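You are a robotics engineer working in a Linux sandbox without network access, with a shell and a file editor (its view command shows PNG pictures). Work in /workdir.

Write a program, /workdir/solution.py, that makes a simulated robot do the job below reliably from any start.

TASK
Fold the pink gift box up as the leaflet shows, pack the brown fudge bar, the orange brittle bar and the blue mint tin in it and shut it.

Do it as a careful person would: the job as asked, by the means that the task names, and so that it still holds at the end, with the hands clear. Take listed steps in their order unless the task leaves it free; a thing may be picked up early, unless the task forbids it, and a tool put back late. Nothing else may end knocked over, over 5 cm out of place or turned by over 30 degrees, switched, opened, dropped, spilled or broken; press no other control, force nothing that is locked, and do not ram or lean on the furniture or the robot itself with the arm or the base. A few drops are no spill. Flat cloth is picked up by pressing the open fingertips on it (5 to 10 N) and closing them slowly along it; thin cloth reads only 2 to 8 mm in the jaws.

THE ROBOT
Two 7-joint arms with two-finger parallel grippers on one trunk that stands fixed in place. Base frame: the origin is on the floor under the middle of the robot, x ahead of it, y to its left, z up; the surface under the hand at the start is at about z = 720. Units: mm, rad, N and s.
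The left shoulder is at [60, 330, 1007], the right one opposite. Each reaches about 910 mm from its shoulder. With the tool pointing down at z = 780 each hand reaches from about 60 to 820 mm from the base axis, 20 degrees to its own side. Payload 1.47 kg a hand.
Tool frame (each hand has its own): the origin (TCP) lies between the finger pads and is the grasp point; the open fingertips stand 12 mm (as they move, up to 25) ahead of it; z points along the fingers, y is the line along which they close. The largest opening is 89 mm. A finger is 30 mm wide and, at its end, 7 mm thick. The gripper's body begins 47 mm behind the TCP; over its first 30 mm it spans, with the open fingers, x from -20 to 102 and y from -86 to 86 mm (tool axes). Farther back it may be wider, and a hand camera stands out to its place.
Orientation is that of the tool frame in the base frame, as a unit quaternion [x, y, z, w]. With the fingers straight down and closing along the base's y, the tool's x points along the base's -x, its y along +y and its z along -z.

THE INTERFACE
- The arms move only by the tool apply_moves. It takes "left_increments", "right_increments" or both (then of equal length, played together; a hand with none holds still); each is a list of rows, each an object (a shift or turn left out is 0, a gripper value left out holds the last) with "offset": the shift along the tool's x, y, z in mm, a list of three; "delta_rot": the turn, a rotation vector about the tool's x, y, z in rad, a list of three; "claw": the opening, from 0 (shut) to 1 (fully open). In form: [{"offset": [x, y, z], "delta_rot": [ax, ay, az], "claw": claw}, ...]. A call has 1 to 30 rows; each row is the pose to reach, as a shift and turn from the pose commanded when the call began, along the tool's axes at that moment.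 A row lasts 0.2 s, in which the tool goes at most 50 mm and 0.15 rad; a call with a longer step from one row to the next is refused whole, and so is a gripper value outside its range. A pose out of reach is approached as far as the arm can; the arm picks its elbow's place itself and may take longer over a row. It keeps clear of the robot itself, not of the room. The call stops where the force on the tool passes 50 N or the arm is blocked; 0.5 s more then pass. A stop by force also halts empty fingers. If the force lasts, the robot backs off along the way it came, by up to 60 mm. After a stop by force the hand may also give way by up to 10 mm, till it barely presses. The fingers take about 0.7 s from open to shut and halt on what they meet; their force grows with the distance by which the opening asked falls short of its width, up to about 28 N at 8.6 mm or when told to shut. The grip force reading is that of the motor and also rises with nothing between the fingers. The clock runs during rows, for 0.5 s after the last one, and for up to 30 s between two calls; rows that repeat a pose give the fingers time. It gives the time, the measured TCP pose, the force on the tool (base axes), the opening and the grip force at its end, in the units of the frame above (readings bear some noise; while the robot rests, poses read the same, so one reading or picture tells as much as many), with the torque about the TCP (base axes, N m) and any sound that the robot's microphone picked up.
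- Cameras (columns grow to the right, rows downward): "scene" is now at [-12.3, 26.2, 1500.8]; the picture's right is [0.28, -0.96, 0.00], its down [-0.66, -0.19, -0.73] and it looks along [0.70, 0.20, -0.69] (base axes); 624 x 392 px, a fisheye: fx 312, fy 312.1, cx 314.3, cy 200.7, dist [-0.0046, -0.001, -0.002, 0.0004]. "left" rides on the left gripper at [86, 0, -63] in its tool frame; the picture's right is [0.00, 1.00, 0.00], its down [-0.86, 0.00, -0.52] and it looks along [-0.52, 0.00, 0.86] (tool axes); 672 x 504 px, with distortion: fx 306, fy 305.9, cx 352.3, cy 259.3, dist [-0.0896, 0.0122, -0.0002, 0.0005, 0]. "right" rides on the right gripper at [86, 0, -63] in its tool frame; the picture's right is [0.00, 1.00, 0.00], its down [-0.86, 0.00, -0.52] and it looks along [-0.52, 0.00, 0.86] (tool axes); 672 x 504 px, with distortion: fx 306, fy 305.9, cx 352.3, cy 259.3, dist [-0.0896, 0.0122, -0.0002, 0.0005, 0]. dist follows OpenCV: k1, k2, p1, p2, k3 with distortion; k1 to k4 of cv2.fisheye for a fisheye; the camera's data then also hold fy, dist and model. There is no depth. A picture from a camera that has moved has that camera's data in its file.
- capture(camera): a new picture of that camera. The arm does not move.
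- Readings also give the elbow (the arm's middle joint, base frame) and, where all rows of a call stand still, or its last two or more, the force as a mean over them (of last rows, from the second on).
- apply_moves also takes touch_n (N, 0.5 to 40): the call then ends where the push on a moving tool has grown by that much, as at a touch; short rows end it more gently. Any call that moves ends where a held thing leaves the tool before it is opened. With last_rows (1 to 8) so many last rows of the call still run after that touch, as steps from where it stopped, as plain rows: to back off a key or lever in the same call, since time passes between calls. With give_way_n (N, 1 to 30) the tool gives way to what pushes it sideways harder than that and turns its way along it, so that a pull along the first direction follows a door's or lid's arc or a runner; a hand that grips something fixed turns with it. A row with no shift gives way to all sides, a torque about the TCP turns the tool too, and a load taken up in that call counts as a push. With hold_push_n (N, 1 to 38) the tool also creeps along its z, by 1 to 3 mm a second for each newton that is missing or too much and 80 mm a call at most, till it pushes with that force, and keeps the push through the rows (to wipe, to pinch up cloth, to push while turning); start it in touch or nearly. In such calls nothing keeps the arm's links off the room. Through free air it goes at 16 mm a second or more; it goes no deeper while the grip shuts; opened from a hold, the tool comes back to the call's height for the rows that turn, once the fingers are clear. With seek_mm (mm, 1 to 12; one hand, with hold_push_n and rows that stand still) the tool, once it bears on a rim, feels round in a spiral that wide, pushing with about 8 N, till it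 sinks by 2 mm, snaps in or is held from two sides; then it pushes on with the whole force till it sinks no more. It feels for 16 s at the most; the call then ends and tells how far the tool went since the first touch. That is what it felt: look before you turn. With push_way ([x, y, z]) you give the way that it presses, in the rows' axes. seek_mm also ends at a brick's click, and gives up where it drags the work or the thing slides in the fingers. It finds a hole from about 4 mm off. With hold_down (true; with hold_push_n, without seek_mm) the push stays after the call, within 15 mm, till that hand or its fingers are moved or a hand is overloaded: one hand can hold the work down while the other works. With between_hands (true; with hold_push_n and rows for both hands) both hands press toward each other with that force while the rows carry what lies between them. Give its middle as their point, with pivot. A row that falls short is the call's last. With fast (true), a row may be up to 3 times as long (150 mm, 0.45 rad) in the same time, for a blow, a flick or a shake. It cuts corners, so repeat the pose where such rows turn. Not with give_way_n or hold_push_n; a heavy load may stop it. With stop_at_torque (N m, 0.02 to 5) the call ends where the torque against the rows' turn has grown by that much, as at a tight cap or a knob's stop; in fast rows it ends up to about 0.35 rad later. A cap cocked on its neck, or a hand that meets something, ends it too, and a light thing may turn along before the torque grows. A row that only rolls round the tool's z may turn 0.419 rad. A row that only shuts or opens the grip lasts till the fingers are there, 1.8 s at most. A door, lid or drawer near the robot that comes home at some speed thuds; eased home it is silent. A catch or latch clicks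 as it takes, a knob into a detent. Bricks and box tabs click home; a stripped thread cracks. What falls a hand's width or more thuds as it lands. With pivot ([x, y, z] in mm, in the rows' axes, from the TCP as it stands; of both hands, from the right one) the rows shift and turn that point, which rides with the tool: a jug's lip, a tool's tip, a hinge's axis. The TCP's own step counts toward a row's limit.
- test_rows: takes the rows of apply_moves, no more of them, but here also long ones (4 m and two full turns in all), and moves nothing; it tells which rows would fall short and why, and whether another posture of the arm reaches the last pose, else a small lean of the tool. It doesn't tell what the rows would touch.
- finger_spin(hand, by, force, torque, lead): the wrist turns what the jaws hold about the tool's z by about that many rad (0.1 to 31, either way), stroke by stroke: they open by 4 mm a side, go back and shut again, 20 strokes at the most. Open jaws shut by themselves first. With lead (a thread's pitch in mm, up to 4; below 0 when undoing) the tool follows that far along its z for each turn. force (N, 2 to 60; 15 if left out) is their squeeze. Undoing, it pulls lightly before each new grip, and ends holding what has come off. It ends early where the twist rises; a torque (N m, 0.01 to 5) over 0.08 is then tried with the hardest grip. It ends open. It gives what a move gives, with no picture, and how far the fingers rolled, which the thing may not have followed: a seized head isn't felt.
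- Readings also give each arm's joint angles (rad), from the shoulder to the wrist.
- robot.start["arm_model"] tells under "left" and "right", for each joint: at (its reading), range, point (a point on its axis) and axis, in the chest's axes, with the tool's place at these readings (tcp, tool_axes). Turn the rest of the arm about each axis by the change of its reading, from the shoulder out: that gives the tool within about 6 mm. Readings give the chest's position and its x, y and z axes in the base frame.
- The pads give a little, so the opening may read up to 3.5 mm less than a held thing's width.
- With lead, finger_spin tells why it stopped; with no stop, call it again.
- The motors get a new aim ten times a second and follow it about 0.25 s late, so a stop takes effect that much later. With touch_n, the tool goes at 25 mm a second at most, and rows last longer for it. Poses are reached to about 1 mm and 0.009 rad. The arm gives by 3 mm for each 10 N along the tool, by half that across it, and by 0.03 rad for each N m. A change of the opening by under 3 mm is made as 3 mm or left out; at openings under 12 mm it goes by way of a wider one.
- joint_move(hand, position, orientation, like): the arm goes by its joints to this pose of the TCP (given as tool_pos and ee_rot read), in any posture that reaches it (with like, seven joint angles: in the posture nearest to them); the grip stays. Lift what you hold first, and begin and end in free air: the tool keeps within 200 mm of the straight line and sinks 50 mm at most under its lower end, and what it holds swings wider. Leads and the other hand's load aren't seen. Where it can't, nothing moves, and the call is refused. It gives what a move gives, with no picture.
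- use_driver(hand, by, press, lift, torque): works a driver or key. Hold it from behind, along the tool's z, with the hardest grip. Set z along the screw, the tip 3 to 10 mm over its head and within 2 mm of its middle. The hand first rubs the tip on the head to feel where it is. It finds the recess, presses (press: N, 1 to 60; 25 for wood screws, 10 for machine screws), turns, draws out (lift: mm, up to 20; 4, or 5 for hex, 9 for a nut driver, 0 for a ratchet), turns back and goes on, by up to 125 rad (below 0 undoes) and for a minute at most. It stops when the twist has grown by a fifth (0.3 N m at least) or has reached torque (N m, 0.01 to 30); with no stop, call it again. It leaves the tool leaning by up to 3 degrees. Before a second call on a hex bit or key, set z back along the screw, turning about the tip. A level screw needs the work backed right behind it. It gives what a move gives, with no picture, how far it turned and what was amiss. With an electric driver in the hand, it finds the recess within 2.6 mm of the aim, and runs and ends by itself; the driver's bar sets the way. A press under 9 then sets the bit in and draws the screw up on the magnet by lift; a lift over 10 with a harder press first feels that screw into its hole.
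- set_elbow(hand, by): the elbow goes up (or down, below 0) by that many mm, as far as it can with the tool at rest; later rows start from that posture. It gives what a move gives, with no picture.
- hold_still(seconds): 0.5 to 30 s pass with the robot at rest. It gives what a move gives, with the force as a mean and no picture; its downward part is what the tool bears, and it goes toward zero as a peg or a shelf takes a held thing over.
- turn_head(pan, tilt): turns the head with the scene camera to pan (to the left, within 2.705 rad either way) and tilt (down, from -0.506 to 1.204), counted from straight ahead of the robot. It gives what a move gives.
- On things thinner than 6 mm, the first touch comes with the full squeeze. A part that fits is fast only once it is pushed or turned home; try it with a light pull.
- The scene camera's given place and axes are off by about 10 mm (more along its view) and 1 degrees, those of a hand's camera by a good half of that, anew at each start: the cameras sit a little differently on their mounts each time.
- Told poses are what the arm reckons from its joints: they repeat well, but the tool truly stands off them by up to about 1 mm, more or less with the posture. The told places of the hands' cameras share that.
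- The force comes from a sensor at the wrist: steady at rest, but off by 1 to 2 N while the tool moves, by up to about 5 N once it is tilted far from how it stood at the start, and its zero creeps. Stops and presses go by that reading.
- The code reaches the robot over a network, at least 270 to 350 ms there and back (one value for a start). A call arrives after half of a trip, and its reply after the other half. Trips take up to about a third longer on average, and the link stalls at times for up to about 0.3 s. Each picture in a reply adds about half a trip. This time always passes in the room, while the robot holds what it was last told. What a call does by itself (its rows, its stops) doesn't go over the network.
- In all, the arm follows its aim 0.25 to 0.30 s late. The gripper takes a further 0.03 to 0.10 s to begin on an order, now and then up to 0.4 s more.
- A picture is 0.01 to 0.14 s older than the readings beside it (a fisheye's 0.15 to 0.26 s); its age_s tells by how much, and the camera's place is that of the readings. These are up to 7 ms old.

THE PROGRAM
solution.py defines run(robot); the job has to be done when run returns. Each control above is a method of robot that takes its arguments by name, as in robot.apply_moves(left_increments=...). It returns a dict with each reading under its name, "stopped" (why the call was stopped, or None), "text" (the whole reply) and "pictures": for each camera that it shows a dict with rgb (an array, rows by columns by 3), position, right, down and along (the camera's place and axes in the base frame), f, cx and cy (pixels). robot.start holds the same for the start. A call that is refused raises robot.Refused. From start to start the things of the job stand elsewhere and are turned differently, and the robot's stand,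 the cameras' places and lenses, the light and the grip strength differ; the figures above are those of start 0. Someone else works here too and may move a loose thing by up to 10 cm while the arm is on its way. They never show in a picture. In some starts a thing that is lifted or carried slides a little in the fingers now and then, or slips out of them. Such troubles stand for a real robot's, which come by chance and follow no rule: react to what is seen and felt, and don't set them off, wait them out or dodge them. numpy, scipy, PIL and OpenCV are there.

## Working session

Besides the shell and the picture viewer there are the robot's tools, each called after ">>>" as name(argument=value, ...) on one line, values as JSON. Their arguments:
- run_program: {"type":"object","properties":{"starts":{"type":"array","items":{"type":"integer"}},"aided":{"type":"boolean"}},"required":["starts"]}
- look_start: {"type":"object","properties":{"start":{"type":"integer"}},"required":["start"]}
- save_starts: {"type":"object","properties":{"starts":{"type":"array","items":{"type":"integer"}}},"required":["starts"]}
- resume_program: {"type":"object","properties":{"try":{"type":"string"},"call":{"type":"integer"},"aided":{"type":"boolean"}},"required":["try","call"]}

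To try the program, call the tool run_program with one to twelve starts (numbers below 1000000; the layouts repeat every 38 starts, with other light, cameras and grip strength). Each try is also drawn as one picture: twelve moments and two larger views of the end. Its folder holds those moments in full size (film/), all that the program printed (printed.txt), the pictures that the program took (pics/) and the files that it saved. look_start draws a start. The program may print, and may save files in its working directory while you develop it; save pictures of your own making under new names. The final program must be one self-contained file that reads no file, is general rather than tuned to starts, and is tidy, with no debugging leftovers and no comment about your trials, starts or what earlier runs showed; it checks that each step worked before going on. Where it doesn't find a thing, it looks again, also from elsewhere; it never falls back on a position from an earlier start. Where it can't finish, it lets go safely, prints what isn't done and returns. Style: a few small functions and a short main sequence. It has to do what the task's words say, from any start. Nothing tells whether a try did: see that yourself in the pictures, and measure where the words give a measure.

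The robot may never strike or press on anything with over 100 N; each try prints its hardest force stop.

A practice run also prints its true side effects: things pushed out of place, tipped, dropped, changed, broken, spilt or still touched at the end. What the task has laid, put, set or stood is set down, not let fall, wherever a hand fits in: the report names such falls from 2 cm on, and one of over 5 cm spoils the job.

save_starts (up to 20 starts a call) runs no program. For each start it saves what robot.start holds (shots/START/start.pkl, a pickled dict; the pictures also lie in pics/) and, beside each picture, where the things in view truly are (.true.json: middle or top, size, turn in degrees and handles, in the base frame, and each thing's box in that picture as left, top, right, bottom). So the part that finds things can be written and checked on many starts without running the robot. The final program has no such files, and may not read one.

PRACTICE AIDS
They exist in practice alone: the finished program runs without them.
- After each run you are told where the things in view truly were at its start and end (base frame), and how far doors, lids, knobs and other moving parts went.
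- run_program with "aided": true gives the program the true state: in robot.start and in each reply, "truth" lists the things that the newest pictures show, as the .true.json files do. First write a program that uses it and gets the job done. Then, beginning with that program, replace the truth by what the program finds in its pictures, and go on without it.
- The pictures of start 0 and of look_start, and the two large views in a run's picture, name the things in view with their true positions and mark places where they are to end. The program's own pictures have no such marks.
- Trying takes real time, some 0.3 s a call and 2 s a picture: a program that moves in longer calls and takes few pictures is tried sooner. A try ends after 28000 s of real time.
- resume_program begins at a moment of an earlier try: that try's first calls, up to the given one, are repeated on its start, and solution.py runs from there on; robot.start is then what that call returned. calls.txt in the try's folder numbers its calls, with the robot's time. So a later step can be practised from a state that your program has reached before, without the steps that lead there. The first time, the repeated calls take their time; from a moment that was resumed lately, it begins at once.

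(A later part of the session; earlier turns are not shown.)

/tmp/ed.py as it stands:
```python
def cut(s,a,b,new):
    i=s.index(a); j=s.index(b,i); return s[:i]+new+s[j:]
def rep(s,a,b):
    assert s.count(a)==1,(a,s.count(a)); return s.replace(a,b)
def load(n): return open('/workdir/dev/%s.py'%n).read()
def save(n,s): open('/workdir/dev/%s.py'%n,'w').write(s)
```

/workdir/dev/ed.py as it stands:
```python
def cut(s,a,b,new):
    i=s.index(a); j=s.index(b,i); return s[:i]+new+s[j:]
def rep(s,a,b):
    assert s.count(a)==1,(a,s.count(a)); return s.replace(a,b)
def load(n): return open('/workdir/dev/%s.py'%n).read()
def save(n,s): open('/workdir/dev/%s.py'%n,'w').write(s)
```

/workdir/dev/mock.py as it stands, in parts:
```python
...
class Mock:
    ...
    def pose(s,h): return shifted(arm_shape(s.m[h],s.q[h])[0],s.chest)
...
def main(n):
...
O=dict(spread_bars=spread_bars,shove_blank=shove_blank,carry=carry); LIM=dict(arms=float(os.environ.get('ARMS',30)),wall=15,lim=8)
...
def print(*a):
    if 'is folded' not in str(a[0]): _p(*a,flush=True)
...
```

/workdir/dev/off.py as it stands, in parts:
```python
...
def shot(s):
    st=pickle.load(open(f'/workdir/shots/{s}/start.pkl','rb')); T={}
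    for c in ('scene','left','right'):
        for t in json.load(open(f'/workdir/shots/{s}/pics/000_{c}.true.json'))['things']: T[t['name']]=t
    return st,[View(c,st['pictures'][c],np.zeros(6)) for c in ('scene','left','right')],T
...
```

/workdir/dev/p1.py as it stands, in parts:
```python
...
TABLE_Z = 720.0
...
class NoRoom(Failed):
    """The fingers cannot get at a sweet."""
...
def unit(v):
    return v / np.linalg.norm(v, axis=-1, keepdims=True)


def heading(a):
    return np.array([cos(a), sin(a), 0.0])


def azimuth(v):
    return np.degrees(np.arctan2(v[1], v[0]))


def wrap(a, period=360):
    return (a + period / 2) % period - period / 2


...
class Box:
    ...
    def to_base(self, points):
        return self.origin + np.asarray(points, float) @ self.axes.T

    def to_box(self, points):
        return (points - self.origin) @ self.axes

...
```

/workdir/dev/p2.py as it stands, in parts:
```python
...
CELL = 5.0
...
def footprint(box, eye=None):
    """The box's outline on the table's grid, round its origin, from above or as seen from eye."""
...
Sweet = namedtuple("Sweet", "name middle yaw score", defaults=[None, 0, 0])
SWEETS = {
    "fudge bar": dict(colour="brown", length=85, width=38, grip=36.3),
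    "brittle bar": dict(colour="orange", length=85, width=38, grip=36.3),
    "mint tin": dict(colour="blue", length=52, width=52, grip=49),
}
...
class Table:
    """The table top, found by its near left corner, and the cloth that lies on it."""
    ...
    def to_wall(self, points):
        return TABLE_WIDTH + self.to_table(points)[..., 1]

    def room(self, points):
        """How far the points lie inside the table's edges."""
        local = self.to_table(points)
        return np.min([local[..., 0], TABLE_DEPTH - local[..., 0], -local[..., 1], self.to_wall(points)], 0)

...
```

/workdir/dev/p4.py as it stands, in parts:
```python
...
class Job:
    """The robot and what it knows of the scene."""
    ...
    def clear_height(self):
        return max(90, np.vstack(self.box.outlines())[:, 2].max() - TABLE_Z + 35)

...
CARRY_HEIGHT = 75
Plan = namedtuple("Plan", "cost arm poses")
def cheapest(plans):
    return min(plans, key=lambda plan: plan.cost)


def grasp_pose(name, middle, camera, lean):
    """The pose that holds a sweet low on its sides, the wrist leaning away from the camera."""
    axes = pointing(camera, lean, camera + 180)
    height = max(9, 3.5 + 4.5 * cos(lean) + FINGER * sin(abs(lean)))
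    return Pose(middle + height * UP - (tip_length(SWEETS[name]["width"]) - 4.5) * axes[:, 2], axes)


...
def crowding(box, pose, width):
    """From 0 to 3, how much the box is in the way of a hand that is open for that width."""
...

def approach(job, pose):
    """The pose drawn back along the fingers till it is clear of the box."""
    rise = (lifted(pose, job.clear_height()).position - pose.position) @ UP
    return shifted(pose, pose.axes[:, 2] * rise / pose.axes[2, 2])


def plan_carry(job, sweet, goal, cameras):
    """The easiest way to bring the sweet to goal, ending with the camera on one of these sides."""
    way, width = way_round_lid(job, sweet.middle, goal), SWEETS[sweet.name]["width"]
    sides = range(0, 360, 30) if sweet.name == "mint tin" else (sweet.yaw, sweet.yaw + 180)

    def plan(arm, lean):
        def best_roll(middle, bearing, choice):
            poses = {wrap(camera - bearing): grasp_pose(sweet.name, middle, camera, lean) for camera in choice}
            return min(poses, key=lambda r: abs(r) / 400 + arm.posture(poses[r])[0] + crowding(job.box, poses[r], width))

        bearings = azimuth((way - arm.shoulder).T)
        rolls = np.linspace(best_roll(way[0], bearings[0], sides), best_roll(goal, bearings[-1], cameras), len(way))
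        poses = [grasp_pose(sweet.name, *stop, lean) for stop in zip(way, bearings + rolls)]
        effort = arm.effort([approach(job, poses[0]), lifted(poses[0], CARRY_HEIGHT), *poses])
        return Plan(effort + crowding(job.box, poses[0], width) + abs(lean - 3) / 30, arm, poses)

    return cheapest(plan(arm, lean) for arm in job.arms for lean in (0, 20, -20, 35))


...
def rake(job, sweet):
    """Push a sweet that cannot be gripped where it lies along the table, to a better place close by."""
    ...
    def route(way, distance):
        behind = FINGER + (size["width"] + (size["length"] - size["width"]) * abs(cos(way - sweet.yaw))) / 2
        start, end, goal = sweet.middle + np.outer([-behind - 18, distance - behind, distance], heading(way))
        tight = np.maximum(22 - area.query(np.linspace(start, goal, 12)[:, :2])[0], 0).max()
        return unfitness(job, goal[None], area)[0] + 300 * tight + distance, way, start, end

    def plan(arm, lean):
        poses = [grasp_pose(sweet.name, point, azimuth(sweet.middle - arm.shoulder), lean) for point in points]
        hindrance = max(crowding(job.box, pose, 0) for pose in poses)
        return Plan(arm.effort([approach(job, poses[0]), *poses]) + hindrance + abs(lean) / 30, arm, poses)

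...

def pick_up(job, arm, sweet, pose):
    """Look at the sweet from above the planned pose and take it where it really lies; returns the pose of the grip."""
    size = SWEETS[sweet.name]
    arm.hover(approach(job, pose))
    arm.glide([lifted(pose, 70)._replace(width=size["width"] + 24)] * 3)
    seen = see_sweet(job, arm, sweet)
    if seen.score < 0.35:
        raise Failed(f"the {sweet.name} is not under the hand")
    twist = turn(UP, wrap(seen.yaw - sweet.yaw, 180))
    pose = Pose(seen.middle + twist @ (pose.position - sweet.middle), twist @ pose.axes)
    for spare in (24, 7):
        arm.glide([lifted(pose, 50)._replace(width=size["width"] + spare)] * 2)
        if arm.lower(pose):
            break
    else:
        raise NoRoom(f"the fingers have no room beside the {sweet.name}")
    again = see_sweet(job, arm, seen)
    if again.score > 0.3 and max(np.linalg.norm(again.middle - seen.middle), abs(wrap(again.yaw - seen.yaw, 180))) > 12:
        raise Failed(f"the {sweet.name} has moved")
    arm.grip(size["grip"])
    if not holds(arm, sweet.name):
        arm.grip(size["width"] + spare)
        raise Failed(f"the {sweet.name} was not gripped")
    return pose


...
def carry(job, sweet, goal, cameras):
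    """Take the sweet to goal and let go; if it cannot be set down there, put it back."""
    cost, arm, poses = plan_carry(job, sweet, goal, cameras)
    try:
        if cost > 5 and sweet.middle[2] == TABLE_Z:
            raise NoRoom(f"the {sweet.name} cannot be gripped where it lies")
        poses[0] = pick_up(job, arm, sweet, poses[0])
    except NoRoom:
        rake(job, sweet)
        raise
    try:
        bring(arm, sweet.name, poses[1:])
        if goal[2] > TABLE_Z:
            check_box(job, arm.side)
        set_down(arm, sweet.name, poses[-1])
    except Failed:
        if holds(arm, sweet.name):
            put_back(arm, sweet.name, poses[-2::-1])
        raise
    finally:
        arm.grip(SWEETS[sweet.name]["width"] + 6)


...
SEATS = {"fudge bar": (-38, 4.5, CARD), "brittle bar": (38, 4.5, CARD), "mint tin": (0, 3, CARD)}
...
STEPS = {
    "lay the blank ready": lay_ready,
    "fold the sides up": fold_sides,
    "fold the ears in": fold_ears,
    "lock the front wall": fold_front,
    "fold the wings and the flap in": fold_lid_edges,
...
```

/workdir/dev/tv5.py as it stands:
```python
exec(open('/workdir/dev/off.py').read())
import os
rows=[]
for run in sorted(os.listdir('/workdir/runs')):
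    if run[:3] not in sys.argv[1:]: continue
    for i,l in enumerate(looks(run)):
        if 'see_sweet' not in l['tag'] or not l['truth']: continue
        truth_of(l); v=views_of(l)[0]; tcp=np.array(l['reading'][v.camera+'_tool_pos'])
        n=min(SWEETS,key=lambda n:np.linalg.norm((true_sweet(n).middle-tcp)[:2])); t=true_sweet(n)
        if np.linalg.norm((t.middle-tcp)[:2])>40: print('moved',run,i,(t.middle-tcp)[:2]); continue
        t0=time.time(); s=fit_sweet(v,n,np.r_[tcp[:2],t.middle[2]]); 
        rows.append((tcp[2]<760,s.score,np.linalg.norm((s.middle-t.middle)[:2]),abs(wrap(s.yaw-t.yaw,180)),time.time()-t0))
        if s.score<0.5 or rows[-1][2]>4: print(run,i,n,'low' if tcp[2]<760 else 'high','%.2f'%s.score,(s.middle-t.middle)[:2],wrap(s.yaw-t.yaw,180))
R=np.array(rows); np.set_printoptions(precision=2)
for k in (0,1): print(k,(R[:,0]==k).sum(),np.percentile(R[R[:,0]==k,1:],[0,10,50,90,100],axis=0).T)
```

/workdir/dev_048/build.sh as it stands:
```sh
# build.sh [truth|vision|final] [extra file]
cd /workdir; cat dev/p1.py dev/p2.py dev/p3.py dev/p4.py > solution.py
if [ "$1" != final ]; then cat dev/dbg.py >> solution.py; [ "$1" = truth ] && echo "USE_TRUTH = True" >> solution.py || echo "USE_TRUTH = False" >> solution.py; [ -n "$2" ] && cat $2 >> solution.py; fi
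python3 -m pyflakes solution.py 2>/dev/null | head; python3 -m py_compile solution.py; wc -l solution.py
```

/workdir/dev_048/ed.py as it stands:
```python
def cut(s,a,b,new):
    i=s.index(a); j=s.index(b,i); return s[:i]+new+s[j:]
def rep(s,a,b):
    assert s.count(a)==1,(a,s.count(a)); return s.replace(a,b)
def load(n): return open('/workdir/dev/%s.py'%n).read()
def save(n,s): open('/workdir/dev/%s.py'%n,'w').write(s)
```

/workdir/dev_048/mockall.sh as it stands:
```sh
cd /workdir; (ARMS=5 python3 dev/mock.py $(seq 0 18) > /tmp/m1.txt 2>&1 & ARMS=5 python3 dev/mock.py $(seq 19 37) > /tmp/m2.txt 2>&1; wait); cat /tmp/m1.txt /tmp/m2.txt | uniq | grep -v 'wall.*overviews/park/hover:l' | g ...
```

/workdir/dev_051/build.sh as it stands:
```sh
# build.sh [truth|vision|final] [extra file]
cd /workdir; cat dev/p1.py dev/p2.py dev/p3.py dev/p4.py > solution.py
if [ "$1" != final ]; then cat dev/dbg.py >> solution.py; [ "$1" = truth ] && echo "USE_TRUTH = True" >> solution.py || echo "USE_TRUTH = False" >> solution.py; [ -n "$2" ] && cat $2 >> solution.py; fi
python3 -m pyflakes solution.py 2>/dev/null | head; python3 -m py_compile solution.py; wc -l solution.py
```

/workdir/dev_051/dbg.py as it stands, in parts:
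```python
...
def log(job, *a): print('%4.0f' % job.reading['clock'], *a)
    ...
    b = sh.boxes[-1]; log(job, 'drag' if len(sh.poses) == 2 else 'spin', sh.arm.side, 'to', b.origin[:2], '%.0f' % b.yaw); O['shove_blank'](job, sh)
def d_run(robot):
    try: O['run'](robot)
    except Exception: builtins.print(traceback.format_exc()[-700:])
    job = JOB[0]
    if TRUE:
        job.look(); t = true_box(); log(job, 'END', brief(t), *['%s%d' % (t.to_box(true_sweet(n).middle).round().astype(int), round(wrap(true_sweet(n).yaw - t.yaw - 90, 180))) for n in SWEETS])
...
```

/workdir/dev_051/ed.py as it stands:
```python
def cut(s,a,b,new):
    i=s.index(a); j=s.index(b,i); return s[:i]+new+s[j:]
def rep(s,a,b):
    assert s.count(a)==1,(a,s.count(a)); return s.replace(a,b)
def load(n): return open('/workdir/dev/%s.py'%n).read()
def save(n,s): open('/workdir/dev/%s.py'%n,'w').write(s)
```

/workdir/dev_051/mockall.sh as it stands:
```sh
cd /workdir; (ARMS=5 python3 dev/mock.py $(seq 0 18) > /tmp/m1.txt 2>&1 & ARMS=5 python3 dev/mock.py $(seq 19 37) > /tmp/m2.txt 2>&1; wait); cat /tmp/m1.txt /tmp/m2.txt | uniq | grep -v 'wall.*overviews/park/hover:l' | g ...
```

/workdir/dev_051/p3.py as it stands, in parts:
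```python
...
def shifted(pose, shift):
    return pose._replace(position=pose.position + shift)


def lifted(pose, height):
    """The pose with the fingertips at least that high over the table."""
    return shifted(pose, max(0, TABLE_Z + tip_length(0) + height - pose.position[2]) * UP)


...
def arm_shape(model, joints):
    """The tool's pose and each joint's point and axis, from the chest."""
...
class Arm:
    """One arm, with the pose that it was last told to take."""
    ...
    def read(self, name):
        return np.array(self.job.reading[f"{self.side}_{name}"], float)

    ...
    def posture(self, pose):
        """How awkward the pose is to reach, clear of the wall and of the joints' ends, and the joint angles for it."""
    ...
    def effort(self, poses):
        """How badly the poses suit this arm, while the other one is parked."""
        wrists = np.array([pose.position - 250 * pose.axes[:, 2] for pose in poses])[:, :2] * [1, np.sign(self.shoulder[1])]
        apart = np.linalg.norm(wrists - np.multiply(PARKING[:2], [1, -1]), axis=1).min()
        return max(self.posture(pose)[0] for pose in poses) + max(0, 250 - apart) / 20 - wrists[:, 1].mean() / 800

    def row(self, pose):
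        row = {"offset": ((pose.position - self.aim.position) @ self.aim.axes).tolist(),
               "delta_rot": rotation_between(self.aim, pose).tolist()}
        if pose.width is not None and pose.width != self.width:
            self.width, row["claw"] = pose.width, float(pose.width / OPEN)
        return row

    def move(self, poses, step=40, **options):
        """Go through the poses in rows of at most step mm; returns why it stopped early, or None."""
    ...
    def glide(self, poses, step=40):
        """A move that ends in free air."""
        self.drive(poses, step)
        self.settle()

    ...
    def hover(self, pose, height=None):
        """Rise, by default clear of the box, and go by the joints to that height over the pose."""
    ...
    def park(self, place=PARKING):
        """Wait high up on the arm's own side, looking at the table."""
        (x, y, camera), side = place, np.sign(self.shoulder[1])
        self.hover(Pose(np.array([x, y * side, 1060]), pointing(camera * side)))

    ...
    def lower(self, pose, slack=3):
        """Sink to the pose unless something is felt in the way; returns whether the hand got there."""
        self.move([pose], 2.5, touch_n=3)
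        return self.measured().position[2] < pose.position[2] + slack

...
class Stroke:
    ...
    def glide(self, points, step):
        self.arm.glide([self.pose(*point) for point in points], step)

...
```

```bash
cd /workdir && cat dev/mockplan.py; python3 dev/mockplan.py b 19 2>&1 | tail -12 | cut -c1-200; python3 dev/mockplan.py f 22 2>&1 | tail -12| cut -c1-200;  python3 dev/mockplan.py f 8 2>&1 | tail -8| cut -c1-200
```

```text
import sys
src=open('/workdir/dev/mock.py').read().replace("exec(''.join(open('/workdir/dev/p%d.py'%i).read() for i in (1,2,3,4)))","""exec(''.join(open('/workdir/dev/p%d.py'%i).read() for i in (1,2,3,4)).replace("        return effort + hind","        if goal[2]>721 and sweet.name[0]==NAME: print(arm.side,lean,'%.1f %.1f'%(effort,hindrance(poses[0])),rolls,job.box.to_box(sweet.middle),wrap(sweet.yaw-job.box.yaw),np.array([arm.posture(p)[0] for p in poses]),np.array(arm.posture(poses[0])[1]))\\n        return effort + hind"))""")
NAME=sys.argv.pop(1)
exec(src)
   sink 25 to 794 ['carry', 'carry', 'bring']
19 536,-222,102 -> 530,-20,-180 l:f0[0.4]>320,80 l:b20[3.2]>380,180 rS50(-0.0) rS28(-0.0) rD153(-0.1) l:f0[0.0] l:b0[-0.0] r:m35[0.9] t=979 pics=92
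      lay_ready wall -26 find_box/overviews/park/hover:l
      fold_ears arms 14 sweep_ears/drive/move:r
      fold_front arms 8 fold/roll_front/drive/drive/move:l
22 618,-228,-36 -> 530,10,0 r:f20[0.8]>350,-220 r:b0[0.6]>400,-330 rD170(-0.0) lD101(0.0) lS36(-0.1) lD60(-0.1) r:f0[3.4] r:b-20[1.0] r:m20[0.5] t=995 pics=94
      fold_ears arms 13 sweep_ears/drive/move:l
      fold_front arms 8 fold/roll_front/drive/drive/move:r
Trying again to pack the fudge bar: the fudge bar cannot be gripped where it lies
Trying again to pack the fudge bar: the fudge bar cannot be gripped where it lies
Trying again to pack the fudge bar: the fudge bar cannot be gripped where it lies
Trying again to pack the fudge bar: the fudge bar cannot be gripped where it lies
Stopped: could not pack the fudge bar. Not done: pack the sweets; shut the box.
8 586,-113,176 -> 532,-20,176 r:b0[-0.1]>410,-330 rD107(-0.0) r:f35[5.2] r:f35[5.2] r:f35[5.2] r:f35[5.2] r:f35[5.2] r:f35[5.2] r:f35[5.2] r:f35[5.2] r:f35[5.2] r:f35[5.2] r:f35[5.2] r:f35[5.2] r:f35[
      fold_ears arms 13 sweep_ears/drive/move:r
      fold_front arms 8 fold/roll_front/drive/drive/move:l
```

```bash
cd /workdir && cat > dev/mockplan.py <<'E'
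import sys
src=open('/workdir/dev/mock.py').read().replace("exec(''.join(open('/workdir/dev/p%d.py'%i).read() for i in (1,2,3,4)))","""exec(''.join(open('/workdir/dev/p%d.py'%i).read() for i in (1,2,3,4)).replace("        return Plan(effort + crow","        if sweet.name[0]==NAME and effort<20: print(arm.side,lean,'%.1f %.1f'%(effort,crowding(job.box,poses[0],width)),sweet.middle[:2],rolls,job.box.to_box(sweet.middle)[:2],round(wrap(sweet.yaw-job.box.yaw)),np.array([arm.posture(p)[0] for p in [approach(job,poses[0]),*poses]]),np.array(arm.posture(poses[0])[1]))\\n        return Plan(effort + crow"))""")
NAME=sys.argv.pop(1)
exec(src)
E
for a in "b 19" "f 22" "f 8" "m 30"; do echo $a; python3 dev/mockplan.py $a 2>&1 | grep -E '^(left|right)' | head -8| cut -c1-200; done
```

```text
b 19
left 0 3.8 0.0 [ 338. -106.] [-38.5 -21.7  -4.9] [154.6 169.6] 162 [0. 0. 0. 0.] [ 1.   0.5  0.   2.1  0.   0.6 -0.7]
left 20 2.6 0.0 [ 338. -106.] [-38.5   8.3  55.1] [154.6 169.6] 162 [0.  0.  2.7 0. ] [ 1.   0.4  0.   2.2  0.9  0.3 -1.5]
left -20 8.3 0.0 [ 338. -106.] [-38.5 -21.7  -4.9] [154.6 169.6] 162 [0. 0. 0. 0.] [ 1.1  0.7  0.   1.7 -0.2  1.1 -0.5]
left 35 13.8 0.0 [ 338. -106.] [141.5  38.3 -64.9] [154.6 169.6] 162 [0.  0.  5.1 0. ] [ 1.1  0.9  0.   1.3 -0.3  1.4  2.7]
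right 0 7.9 0.0 [ 338. -106.] [45.1 23.6  2.1] [154.6 169.6] 162 [0. 0. 0. 0.] [ 0.7  0.1  0.   2.7  0.   0.4 -0.8]
right 20 5.6 0.0 [ 338. -106.] [ 45.1   8.6 -27.9] [154.6 169.6] 162 [0.  0.  1.6 0. ] [ 0.7  0.1  0.   2.7  1.3  0.3 -2. ]
right -20 11.2 0.0 [ 338. -106.] [45.1 23.6  2.1] [154.6 169.6] 162 [0. 0. 0. 0.] [ 0.8  0.3  0.   2.4 -0.3  0.8 -0.4]
right 35 4.3 0.0 [ 338. -106.] [-134.9  -96.4  -57.9] [154.6 169.6] 162 [0.  0.1 0.  0. ] [ 0.9  0.4  0.   2.2 -0.4  1.1  2.8]
f 22
left 0 9.0 0.0 [482. 109.] [-26.3 -12.1   2.2] [308.1 192.7] -18 [0. 0. 0. 0.] [ 0.5  0.4  0.   2.2  0.   0.5 -0.5]
left 20 5.2 0.0 [482. 109.] [-26.3 -27.1 -27.8] [308.1 192.7] -18 [0.  0.4 0.3 0. ] [ 0.8  0.4 -0.3  2.4  1.2  0.2 -1.5]
left -20 9.3 0.0 [482. 109.] [-26.3 -27.1 -27.8] [308.1 192.7] -18 [0. 0. 0. 0.] [ 0.5  0.6  0.   1.8 -0.2  1.  -0.3]
left 35 3.6 0.0 [482. 109.] [153.7  47.9 -57.8] [308.1 192.7] -18 [0.3 0.3 0.3 0. ] [ 0.8  0.8 -0.3  1.5 -0.   1.4  2.7]
right 0 5.8 0.0 [482. 109.] [79.9 44.6  9.2] [308.1 192.7] -18 [0.  0.  0.  2.3] [ 0.8  0.7  0.   1.6 -0.   0.8 -1.4]
right 20 0.3 0.0 [482. 109.] [  79.9  -30.4 -140.8] [308.1 192.7] -18 [0.  0.  0.3 0. ] [ 0.7  0.7  0.   1.6  0.5  0.8 -1.9]
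right -20 9.5 0.0 [482. 109.] [79.9 44.6  9.2] [308.1 192.7] -18 [0. 0. 0. 0.] [ 0.9  0.8  0.   1.5 -0.4  1.  -1. ]
right 35 8.8 0.0 [482. 109.] [ 79.9  -0.4 -80.8] [308.1 192.7] -18 [0.  0.  8.8 0. ] [ 0.6  0.8  0.   1.6  0.8  0.9 -2.1]
f 8
right 35 4.2 0.0 [752. -69.] [74.3 64.8 55.3] [-221.9   33.5] 99 [4.5 1.  0.  0. ] [ 0.2  1.3  0.   0.7  0.7  1.2 -1.8]
right 35 4.2 0.0 [752. -69.] [74.3 64.8 55.3] [-221.9   33.5] 99 [4.5 1.  0.  0. ] [ 0.2  1.3  0.   0.7  0.7  1.2 -1.8]
right 35 4.2 0.0 [752. -69.] [74.3 64.8 55.3] [-221.9   33.5] 99 [4.5 1.  0.  0. ] [ 0.2  1.3  0.   0.7  0.7  1.2 -1.8]
right 35 4.2 0.0 [752. -69.] [74.3 64.8 55.3] [-221.9   33.5] 99 [4.5 1.  0.  0. ] [ 0.2  1.3  0.   0.7  0.7  1.2 -1.8]
right 35 4.2 0.0 [752. -69.] [74.3 64.8 55.3] [-221.9   33.5] 99 [4.5 1.  0.  0. ] [ 0.2  1.3  0.   0.7  0.7  1.2 -1.8]
right 35 4.2 0.0 [752. -69.] [74.3 64.8 55.3] [-221.9   33.5] 99 [4.5 1.  0.  0. ] [ 0.2  1.3  0.   0.7  0.7  1.2 -1.8]
right 35 4.2 0.0 [752. -69.] [74.3 64.8 55.3] [-221.9   33.5] 99 [4.5 1.  0.  0. ] [ 0.2  1.3  0.   0.7  0.7  1.2 -1.8]
right 35 4.2 0.0 [752. -69.] [74.3 64.8 55.3] [-221.9   33.5] 99 [4.5 1.  0.  0. ] [ 0.2  1.3  0.   0.7  0.7  1.2 -1.8]
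m 30
right 35 1.7 0.0 [ 848. -133.] [-14.   39.6  93.2 146.8] [-318.  113.] 94 [0.  0.  0.  1.9 0. ] [ 0.3  1.2  0.   1.1 -0.5  0.3  0.6]
right 35 1.7 0.0 [ 848. -133.] [-14.   39.6  93.2 146.8] [-318.  113.] 94 [0.  0.  0.  1.9 0. ] [ 0.3  1.2  0.   1.1 -0.5  0.3  0.6]
```

```bash
cd /workdir && cat > /tmp/e.py <<'E'
exec(open('/workdir/dev/ed.py').read())
s=load('p4')
s=cut(s,'def approach','def plan_carry','')
s=s.replace('approach(job, poses[0])','arm.approach(poses[0])').replace('approach(job, pose)','arm.approach(pose)')
s=rep(s,'if cost > 5 and sweet.middle[2] == TABLE_Z:','if cost > 10:')
save('p4',s)
s=load('p3')
s=rep(s,'''    def row(self''','''    def approach(self, pose):
        """A pose over this one that is clear of the box, drawn toward the shoulder if the arm would be stretched."""
        wrist = (pose.position - 250 * pose.axes[:, 2] - self.shoulder) * [1, 1, 0]
        return shifted(lifted(pose, self.job.clear_height()), unit(wrist) * min(0, 650 - np.linalg.norm(wrist)))

    def row(self''')
save('p3',s)
s=load('mockplan'); s=s.replace('approach(job,poses[0])','arm.approach(poses[0])'); save('mockplan',s)
E
python3 /tmp/e.py; for a in "f 22" "f 8"; do echo $a; python3 dev/mockplan.py $a 2>&1 | grep -E '^(left|right)' | tail -4| cut -c1-200; done
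cat > dev/mockmc.py <<'E'
import sys
A=sys.argv[1:]; del sys.argv[1:]
exec(open('/workdir/dev/mock.py').read())
rng=np.random.default_rng(int(A[0]))
def mc(job):
    R=job.robot; n=0
    area=KDTree(np.argwhere(footprint(job.box))*CELL-60*CELL+job.box.origin[:2])
    while n<int(A[2]):
        name=rng.choice(list(SWEETS)); s=Sweet(name,np.r_[rng.uniform([250,-650],[900,300]),720.],rng.uniform(0,180)); z=SWEETS[name]
        sp=s.middle+np.outer([-.5,0,.5],heading(s.yaw))*(z['length']-z['width']); reach=min(np.linalg.norm((s.middle-a.shoulder)[:2]) for a in job.arms)
        if job.table.room(sp).min()<25 or area.query(sp[:,:2])[0].min()<z['width']/2 or reach>(860 if name[0]=='m' else 820): continue
        if not(reach>700 or reach<300 or job.table.to_wall(s.middle)<130 or area.query(sp[:,:2])[0].min()<50): continue
        n+=1; R.log={}; ev=[]; s0=s
        for k in range(5):
            for a in job.arms: a.park()
            cams=[azimuth(job.box.axes@heading(a)) for a in ([0,180] if name[0]=='m' else [270])]; goal=job.box.to_base(SEATS[name]); p=plan_carry(job,s,goal,cams); cr=crowding(job.box,p.poses[0],z['width'])
            ev.append('%.1f/%.1f'%(p.cost,cr)); last=[]
            mv=Arm.move
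            def spy(arm,poses,step=40,**o):
                if o.get('touch_n')==5: last.append(poses[-1].position-arm.aim.position)
                return mv(arm,poses,step,**o)
            Arm.move=spy
            try:
                if cr>1.5 and p.cost<10: rake(job,s); raise NoRoom('')
                O['carry'](job,s,goal,cams); break
            except NoRoom: d=last[0]-18*unit(last[0]) if last else 0; s=s._replace(middle=s.middle+d*np.array([1,1,0])); ev.append('rake%s'%(s.middle[:2].round()))
            except Failed as e: ev.append('FAIL %s %s'%(e,traceback.extract_tb(e.__traceback__)[2].name)); break
            finally: Arm.move=mv
        bad=['%s %d %s'%(k[1],v,w) for k,(v,w) in R.log.items() if v<5]
        if len(ev)>1 or bad: print(name[0],s0.middle[:2].round(),round(s0.yaw),'r%d w%d'%(reach,job.table.to_wall(s0.middle)),job.box.to_box(s0.middle)[:2].round(),*ev,*bad)
STEPS['pack the sweets']=mc; del STEPS['shut the box']; LIM=dict(arms=-99,wall=-99,lim=-99)
main(int(A[1]))
E
(python3 dev/mockmc.py 1 0 40 > /tmp/a1.txt 2>&1 & python3 dev/mockmc.py 2 7 40 > /tmp/a2.txt 2>&1; wait); cat /tmp/a1.txt /tmp/a2.txt | uniq | cut -c1-200
```

```text
f 22
right 0 3.3 0.0 [ 350. -220.] [  39.2  -42.4 -124.1] [ 180. -230.] -120 [2.4 2.3 0.  0. ] [ 0.4  0.   0.   2.8  0.   0.3 -0.7]
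right 20 4.6 0.0 [ 350. -220.] [-140.8 -132.4 -124.1] [ 180. -230.] -120 [3.9 0.  0.  0. ] [ 0.5  0.2  0.   2.5 -0.3  0.7  2.8]
right -20 3.7 0.0 [ 350. -220.] [  39.2  -42.4 -124.1] [ 180. -230.] -120 [3.9 0.  0.  0. ] [ 0.5  0.2  0.   2.5 -0.3  0.7 -0.3]
right 35 5.2 0.0 [ 350. -220.] [-140.8 -132.4 -124.1] [ 180. -230.] -120 [2.5 0.3 0.  1.1] [ 0.9  0.4 -0.3  2.3 -0.2  1.   2.8]
f 8
right 20 1.9 0.0 [752. -69.] [74.3 64.8 55.3] [-221.9   33.5] 99 [0.  1.9 0.  0. ] [ 0.3  1.3  0.   0.6  0.4  1.2 -1.5]
right 35 0.7 0.0 [752. -69.] [74.3 64.8 55.3] [-221.9   33.5] 99 [0. 1. 0. 0.] [ 0.2  1.3  0.   0.7  0.7  1.2 -1.8]
right 20 1.9 0.0 [752. -69.] [74.3 64.8 55.3] [-221.9   33.5] 99 [0.  1.9 0.  0. ] [ 0.3  1.3  0.   0.6  0.4  1.2 -1.5]
right 35 0.7 0.0 [752. -69.] [74.3 64.8 55.3] [-221.9   33.5] 99 [0. 1. 0. 0.] [ 0.2  1.3  0.   0.7  0.7  1.2 -1.8]
b [582.  65.] 27 r585 w528 [-52. -85.] 3.0/3.0 rake[702.  65.] 0.0/0.0
f [810. 183.] 85 r764 w629 [-280. -203.] inf/0.0 rake[731. 197.] -0.1/0.0
f [ 793. -382.] 39 r735 w66 [-263.  362.] 7.3/0.0 wall -29 carry/pick_up/glide/drive/spy/move:r
b [ 408. -406.] 13 r356 w69 [122. 386.] 5.0/0.0 wall -4 carry/pick_up/glide/drive/spy/move:r
   sink 30 to 790 ['mc', 'carry', 'bring']
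m [ 653. -412.] 72 r599 w46 [-123.  392.] 6.1/0.0 wall -8 carry/pick_up/hover:r
   SHORT ['carry', 'pick_up', 'lower', 'spy']
b [ 523. -201.] 144 r481 w266 [  7. 181.] 2.9/3.0 rake[ 405. -222.] 2.4/1.6 rake[ 376. -187.] 2.2/0.0
m [ 876. -399.] 129 r819 w44 [-346.  379.] inf/0.0 rake[ 799. -307.] 0.3/0.0 wall -54 carry/rake/hover:r
0 578,-157,162 -> 530,-20,-180 l:f0[0.1]>320,50 r:b0[-0.1]>330,-110 rS18(-0.3) rD154(-0.1) t=2409 pics=102
b [829.  87.] 57 r806 w545 [-299.   67.] inf/0.0 rake[717. 128.] -0.0/0.0
b [ 851. -203.] 125 r800 w255 [-321. -223.] inf/0.0 rake[ 733. -223.] -0.1/0.0
f [ 831. -363.] 170 r771 w96 [-301. -383.] 3.2/0.0 FAIL out of reach bring
   SHORT ['mc', 'park', 'hover', 'rise']
b [779.   2.] 68 r790 w463 [-249.  -18.] 7.1/0.0 lim -66 park/hover/rise/move:r
b [ 848. -192.] 119 r799 w266 [-318. -212.] inf/0.0 rake[ 729. -213.] -0.1/0.0
   sink 25 to 795 ['mc', 'carry', 'bring']
b [ 848. -407.] 29 r792 w51 [-318. -427.] 11.0/0.0 rake[ 771. -315.] 0.2/0.0 wall -51 carry/rake/hover:r
f [587. -68.] 151 r588 w403 [-57. -88.] 3.0/3.0 rake[707. -68.] 0.0/0.0
b [ 851. -161.] 85 r809 w297 [-321. -181.] inf/0.0 rake[ 733. -181.] -0.1/0.0
7 588,-177,-20 -> 530,20,0 l:f0[-0.1]>690,260 r:b0[-0.1]>410,-330 rS20(-0.3) rD170(0.0) lD55(0.0) t=2397 pics=103
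```

```bash
cd /workdir && cat > /tmp/e.py <<'E'
exec(open('/workdir/dev/ed.py').read())
s=load('p4')
s=rep(s,'arm.effort([arm.approach(poses[0]), lifted(poses[0], CARRY_HEIGHT), *poses])','arm.effort([arm.approach(poses[0]), poses[0], *(lifted(pose, CARRY_HEIGHT) for pose in poses), poses[-1]])')
s=cut(s,'''    def plan(arm, lean):
        poses = [grasp_pose(sweet.name, point''','def pick_up','''    def plan(arm, lean, roll):
        poses = [grasp_pose(sweet.name, point, azimuth(sweet.middle - arm.shoulder) + roll, lean) for point in points]
        hindrance = max(crowding(job.box, pose, 0) for pose in poses) + (abs(lean) + abs(roll)) / 60
        return Plan(arm.effort([arm.approach(poses[0]), *poses]) + hindrance, arm, poses)

    points = min(route(way, distance) for way in range(0, 360, 10) for distance in (45, 80, 120))[2:]
    cost, arm, poses = cheapest(plan(*choice) for choice in product(job.arms, (0, 20, -20, 40), (0, -30)))
    if cost < 5:
        arm.hover(arm.approach(poses[0]))
        arm.glide([lifted(poses[0], 50)._replace(width=0)] * 3)
        if arm.lower(poses[0]):
            arm.move(poses[1:], 5, touch_n=5)


''')
s=rep(s,'''    size = SWEETS[sweet.name]
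    arm.hover(arm.approach(pose))
''','''    size = SWEETS[sweet.name]
    if arm.posture(pose)[0] + crowding(job.box, pose, size["width"]) > 2.9 and sweet.middle[2] == TABLE_Z:
        raise NoRoom(f"the {sweet.name} cannot be gripped where it lies")
    arm.hover(arm.approach(pose))
''')
s=rep(s,'''    cost, arm, poses = plan_carry(job, sweet, goal, cameras)
    try:
        if cost > 10:
            raise NoRoom(f"the {sweet.name} cannot be gripped where it lies")
''','''    cost, arm, poses = plan_carry(job, sweet, goal, cameras)
    try:
        if cost > 10:
            raise NoRoom(f"the {sweet.name} is out of reach")
''')
save('p4',s)
s=load('mockmc'); s=rep(s,"                if cr>1.5 and p.cost<10: rake(job,s); raise NoRoom('')\n",""); save('mockmc',s)
E
python3 /tmp/e.py; (python3 dev/mockmc.py 3 1 70 > /tmp/a1.txt 2>&1 & python3 dev/mockmc.py 2 22 70 > /tmp/a2.txt 2>&1; wait); cat /tmp/a1.txt /tmp/a2.txt | uniq | grep -vE 'rake\[[^]]*\] -?[012]\.[0-9]/0.0$' | cut -c1-200;  bash dev/mockall.sh
```

```text
f [ 872. -380.] 117 r813 w219 [-342.  360.] inf/0.0 rake[ 872. -380.] inf/0.0 rake[ 872. -380.] inf/0.0 rake[ 872. -380.] inf/0.0 rake[ 872. -380.] inf/0.0 rake[ 872. -380.]
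m [ 821. -553.] 153 r792 w41 [-291.  533.] 7.2/0.0 rake[ 821. -553.] 7.2/0.0 rake[ 821. -553.] 7.2/0.0 rake[ 821. -553.] 7.2/0.0 rake[ 821. -553.] 7.2/0.0 rake[ 821. -553.]
b [ 562. -511.] 126 r533 w56 [-32. 491.] 4.9/0.0 rake[ 562. -511.] 4.9/0.0 rake[ 562. -511.] 4.9/0.0 rake[ 562. -511.] 4.9/0.0 rake[ 562. -511.] 4.9/0.0 rake[ 562. -511.]
m [881.  98.] 142 r853 w695 [-351. -118.] inf/0.0 rake[881.  98.] inf/0.0 rake[881.  98.] inf/0.0 rake[881.  98.] inf/0.0 rake[881.  98.] inf/0.0 rake[881.  98.]
b [ 372. -509.] 2 r359 w38 [158. 489.] 8.1/0.0 rake[ 372. -509.] 8.1/0.0 rake[ 372. -509.] 8.1/0.0 rake[ 372. -509.] 8.1/0.0 rake[ 372. -509.] 8.1/0.0 rake[ 372. -509.]
b [ 873. -254.] 85 r816 w344 [-343.  234.] inf/0.0 rake[ 873. -254.] inf/0.0 rake[ 873. -254.] inf/0.0 rake[ 873. -254.] inf/0.0 rake[ 873. -254.] inf/0.0 rake[ 873. -254.]
f [ 824. -533.] 38 r790 w61 [-294.  513.] 12.7/0.0 rake[ 824. -533.] 12.7/0.0 rake[ 824. -533.] 12.7/0.0 rake[ 824. -533.] 12.7/0.0 rake[ 824. -533.] 12.7/0.0 rake[ 824. -533.]
f [ 476. -465.] 0 r437 w92 [ 54. 445.] 3.4/0.0 rake[ 476. -465.] 3.4/0.0 rake[ 476. -465.] 3.4/0.0 rake[ 476. -465.] 3.4/0.0 rake[ 476. -465.] 3.4/0.0 rake[ 476. -465.]
b [ 762. -540.] 58 r732 w48 [-232.  520.] 11.8/0.0 rake[ 762. -540.] 11.8/0.0 rake[ 762. -540.] 11.8/0.0 rake[ 762. -540.] 11.8/0.0 rake[ 762. -540.] 11.8/0.0 rake[ 762. -540.]
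f [ 820. -521.] 3 r783 w73 [-290.  501.] 5.4/0.0 rake[ 820. -521.] 5.4/0.0 rake[ 820. -521.] 5.4/0.0 rake[ 820. -521.] 5.4/0.0 rake[ 820. -521.] 5.4/0.0 rake[ 820. -521.]
m [ 865. -478.] 46 r817 w121 [-335.  458.] inf/0.0 rake[ 865. -478.] inf/0.0 rake[ 865. -478.] inf/0.0 rake[ 865. -478.] inf/0.0 rake[ 865. -478.] inf/0.0 rake[ 865. -478.]
m [861. -33.] 174 r854 w562 [-331.   13.] inf/0.0 rake[861. -33.] inf/0.0 rake[861. -33.] inf/0.0 rake[861. -33.] inf/0.0 rake[861. -33.] inf/0.0 rake[861. -33.]
m [ 895. -322.] 76 r834 w279 [-365.  302.] inf/0.0 rake[ 895. -322.] inf/0.0 rake[ 895. -322.] inf/0.0 rake[ 895. -322.] inf/0.0 rake[ 895. -322.] inf/0.0 rake[ 895. -322.]
   sink 22 to 797 ['mc', 'carry', 'bring']
m [ 889. -332.] 15 r828 w268 [-359.  312.] inf/0.0 rake[ 889. -332.] inf/0.0 rake[ 889. -332.] inf/0.0 rake[ 889. -332.] inf/0.0 rake[ 889. -332.] inf/0.0 rake[ 889. -332.]
1 567,-147,-163 -> 530,-20,-180 l:f0[0.7]>410,180 rS-17(-0.3) rD131(-0.0) t=3109 pics=116
m [ 460. -478.] 133 r426 w25 [  70. -488.] 3.8/0.0 rake[ 460. -478.] 3.8/0.0 rake[ 460. -478.] 3.8/0.0 rake[ 460. -478.] 3.8/0.0 rake[ 460. -478.] 3.8/0.0 rake[ 460. -478.]
f [ 755. -526.] 147 r721 w45 [-225. -536.] 7.2/0.0 rake[ 755. -526.] 7.2/0.0 rake[ 755. -526.] 7.2/0.0 rake[ 755. -526.] 7.2/0.0 rake[ 755. -526.] 7.2/0.0 rake[ 755. -526.]
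   SHORT ['mc', 'park', 'hover', 'rise']
   SHORT ['mc', 'park', 'hover', 'rise']
b [ 459. -376.] 125 r401 w123 [  71. -386.] 2.2/0.0 wall 0 carry/pick_up/lower/spy/move:r
m [ 882. -559.] 79 r852 w41 [-352. -569.] inf/0.0 rake[ 882. -559.] inf/0.0 rake[ 882. -559.] inf/0.0 rake[ 882. -559.] inf/0.0 rake[ 882. -559.] inf/0.0 rake[ 882. -559.]
f [ 842. -543.] 27 r810 w47 [-312. -553.] 16.3/0.0 rake[ 842. -543.] 16.3/0.0 rake[ 842. -543.] 16.3/0.0 rake[ 842. -543.] 16.3/0.0 rake[ 842. -543.] 16.3/0.0 rake[ 842. -543.]
b [ 344. -441.] 0 r305 w35 [ 186. -451.] 8.5/0.0 rake[ 344. -441.] 8.5/0.0 rake[ 344. -441.] 8.5/0.0 rake[ 344. -441.] 8.5/0.0 rake[ 344. -441.] 8.5/0.0 rake[ 344. -441.]
m [ 777. -545.] 126 r749 w31 [-247. -555.] 6.4/0.0 rake[ 777. -545.] 6.4/0.0 rake[ 777. -545.] 6.4/0.0 rake[ 777. -545.] 6.4/0.0 rake[ 777. -545.] 6.4/0.0 rake[ 777. -545.]
m [ 829. -546.] 106 r799 w42 [-299. -556.] 5.8/0.0 rake[ 829. -546.] 5.8/0.0 rake[ 829. -546.] 5.8/0.0 rake[ 829. -546.] 5.8/0.0 rake[ 829. -546.] 5.8/0.0 rake[ 829. -546.]
f [ 856. -142.] 139 r817 w441 [-326. -152.] inf/0.0 rake[ 856. -142.] inf/0.0 rake[ 856. -142.] inf/0.0 rake[ 856. -142.] inf/0.0 rake[ 856. -142.] inf/0.0 rake[ 856. -142.]
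b [ 371. -420.] 127 r323 w61 [ 159. -430.] 5.1/0.0 rake[ 371. -420.] 5.1/0.0 rake[ 371. -420.] 5.1/0.0 rake[ 371. -420.] 5.1/0.0 rake[ 371. -420.] 5.1/0.0 rake[ 371. -420.]
m [ 891. -533.] 72 r855 w68 [-361. -543.] inf/0.0 rake[ 891. -533.] inf/0.0 rake[ 891. -533.] inf/0.0 rake[ 891. -533.] inf/0.0 rake[ 891. -533.] inf/0.0 rake[ 891. -533.]
b [ 305. -412.] 110 r258 w54 [ 225. -422.] 5.7/0.0 rake[ 305. -412.] 5.7/0.0 rake[ 305. -412.] 5.7/0.0 rake[ 305. -412.] 5.7/0.0 rake[ 305. -412.] 5.7/0.0 rake[ 305. -412.]
22 618,-228,-36 -> 530,10,0 r:f20[3.6]>350,-220 r:b-20[1.2]>400,-330 rD170(-0.0) lD101(0.0) lS36(-0.1) lD60(-0.1) t=3243 pics=125
11 546,-45,-70 -> 536,12,0 r:b0[-0.2]>430,-260 rS50(0.0) rS20(-0.2) rD170(0.3) l:f0[0.0] r:b0[-0.1] r:m-20[0.9] t=945 pics=90
      pack_sweets wall 7 pack_next/carry/carry/pick_up/hover:r
18 589,-183,-63 -> 530,-20,-180 rS-50(-0.1) rS-50(0.3) lS-17(-0.0) rD156(-0.0) r:f0[0.0] r:b0[-0.1] r:m20[0.3] t=940 pics=90
   sink 25 to 795 ['carry', 'carry', 'bring']
24 647,259,26 -> 520,80,5 l:f0[-0.1]>340,300 r:b0[0.0]>650,-110 lS-21(-0.4) lD170(-0.2) lD65(-0.1) l:f0[-0.1] r:b-20[0.9] l:m35[0.9] t=967 pics=92
33 532,-515,-37 -> 487,-99,173 r:f0[-0.2]>310,-550 r:b0[-0.3]>710,-200 r:m20[0.0]>830,-330 rS-50(-0.3) rD170(-0.4) rS-50(-0.4) rS-50(-0.5) rD170(-0.2) rD51(-0.1) r:f-20[0.4] r:b0[-0.1] r:m20[0.5] t=1105 pics=100
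```

```bash
cd /workdir && sed -i 's/product(job.arms, (0, 20, -20, 40), (0, -30))/product(job.arms, (0, 20, -20, 40, 55), (0, -35, -80, 100))/' dev/p4.py && cat > /tmp/t.py <<'E'
exec(open('/workdir/dev/off.py').read())
st,v,T=shot(22); job=Job.__new__(Job); job.reading=st; job.arms=[Arm(job,s) for s in ('left','right')]; job.table=Table(v[0]); a=job.arms[1]
print(job.table.corner,job.table.yaw,job.table.to_wall(a.shoulder),a.model['range'].T)
for xy in ((350,-220),(400,-330),(400,-220)):
  for h in (0,75,170):
    p=lifted(grasp_pose('fudge bar',np.r_[xy,720.],60,0),h); c,q=a.posture(p); q=np.array(q); print(xy,h,round(c,1),q,job.table.to_wall(arm_shape(a.model,q)[1]+a.chest))
E
python3 /tmp/t.py
```

```text
[405.2 329.8 720. ] -13.0 79.56431659490488 [[-3.1 -2.  -3.1 -0.1 -3.1 -1.7 -3.1]
 [ 3.1  2.1  3.1  3.2  3.1  3.1  3.1]]
(350, -220) 0 2.3 [ 0.4  0.   0.   2.8  0.   0.3 -0.7] [ 79.6  79.6  82.3 111.4 209.7 209.7 251.9]
(350, -220) 75 3.5 [-0.2 -0.3  0.6  2.8  0.3  0.6 -0.9] [ 79.6  79.6  76.3 107.4 224.2 224.2 251.9]
(350, -220) 170 2.4 [-0.3 -0.6  0.6  2.6  0.4  1.  -1. ] [ 79.6  79.6  86.8 114.8 231.5 231.5 251.9]
(400, -330) 0 0.6 [ 0.6  0.1 -0.6  2.7  0.2  0.3 -1.2] [ 79.6  79.6 104.6 118.2 149.4 149.4 156. ]
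(400, -330) 75 1.3 [-0.6 -0.2  0.6  2.7  0.2  0.6 -1.2] [ 79.6  79.6  98.3 111.5 149.2 149.2 156. ]
(400, -330) 170 0.6 [-0.6 -0.5  0.6  2.6  0.3  1.  -1.3] [ 79.6  79.6 130.1 142.2 157.8 157.8 156. ]
(400, -220) 0 0.3 [ 0.6  0.1 -0.3  2.7  0.1  0.4 -0.8] [ 79.6  79.6 110.4 138.  229.9 229.9 263.2]
(400, -220) 75 3.0 [-0.3 -0.1  0.6  2.6  0.1  0.6 -0.8] [ 79.6  79.6  81.2 108.8 230.1 230.1 263.2]
(400, -220) 170 2.2 [-0.3 -0.4  0.6  2.5  0.3  1.  -0.9] [ 79.6  79.6  89.  115.  238.7 238.7 263.2]
```

```bash
cd /workdir && cat > /tmp/e.py <<'E'
exec(open('/workdir/dev/ed.py').read())
s=load('p4')
s=rep(s,'if arm.posture(pose)[0] + crowding(job.box, pose, size["width"]) > 2.9 and sweet.middle[2] == TABLE_Z:','if sweet.middle[2] == TABLE_Z and arm.posture(pose)[0] + 1.5 * crowding(job.box, pose, size["width"]) > 4:')
save('p4',s)
s=load('dbg')
s=rep(s,"def d_run(robot):","def d_rake(job, sweet):\n    print('The rake', sweet); O['rake'](job, sweet)\ndef d_run(robot):")
save('dbg',s)
E
python3 /tmp/e.py; bash dev/build.sh vision
```

```text
1662 solution.py
```

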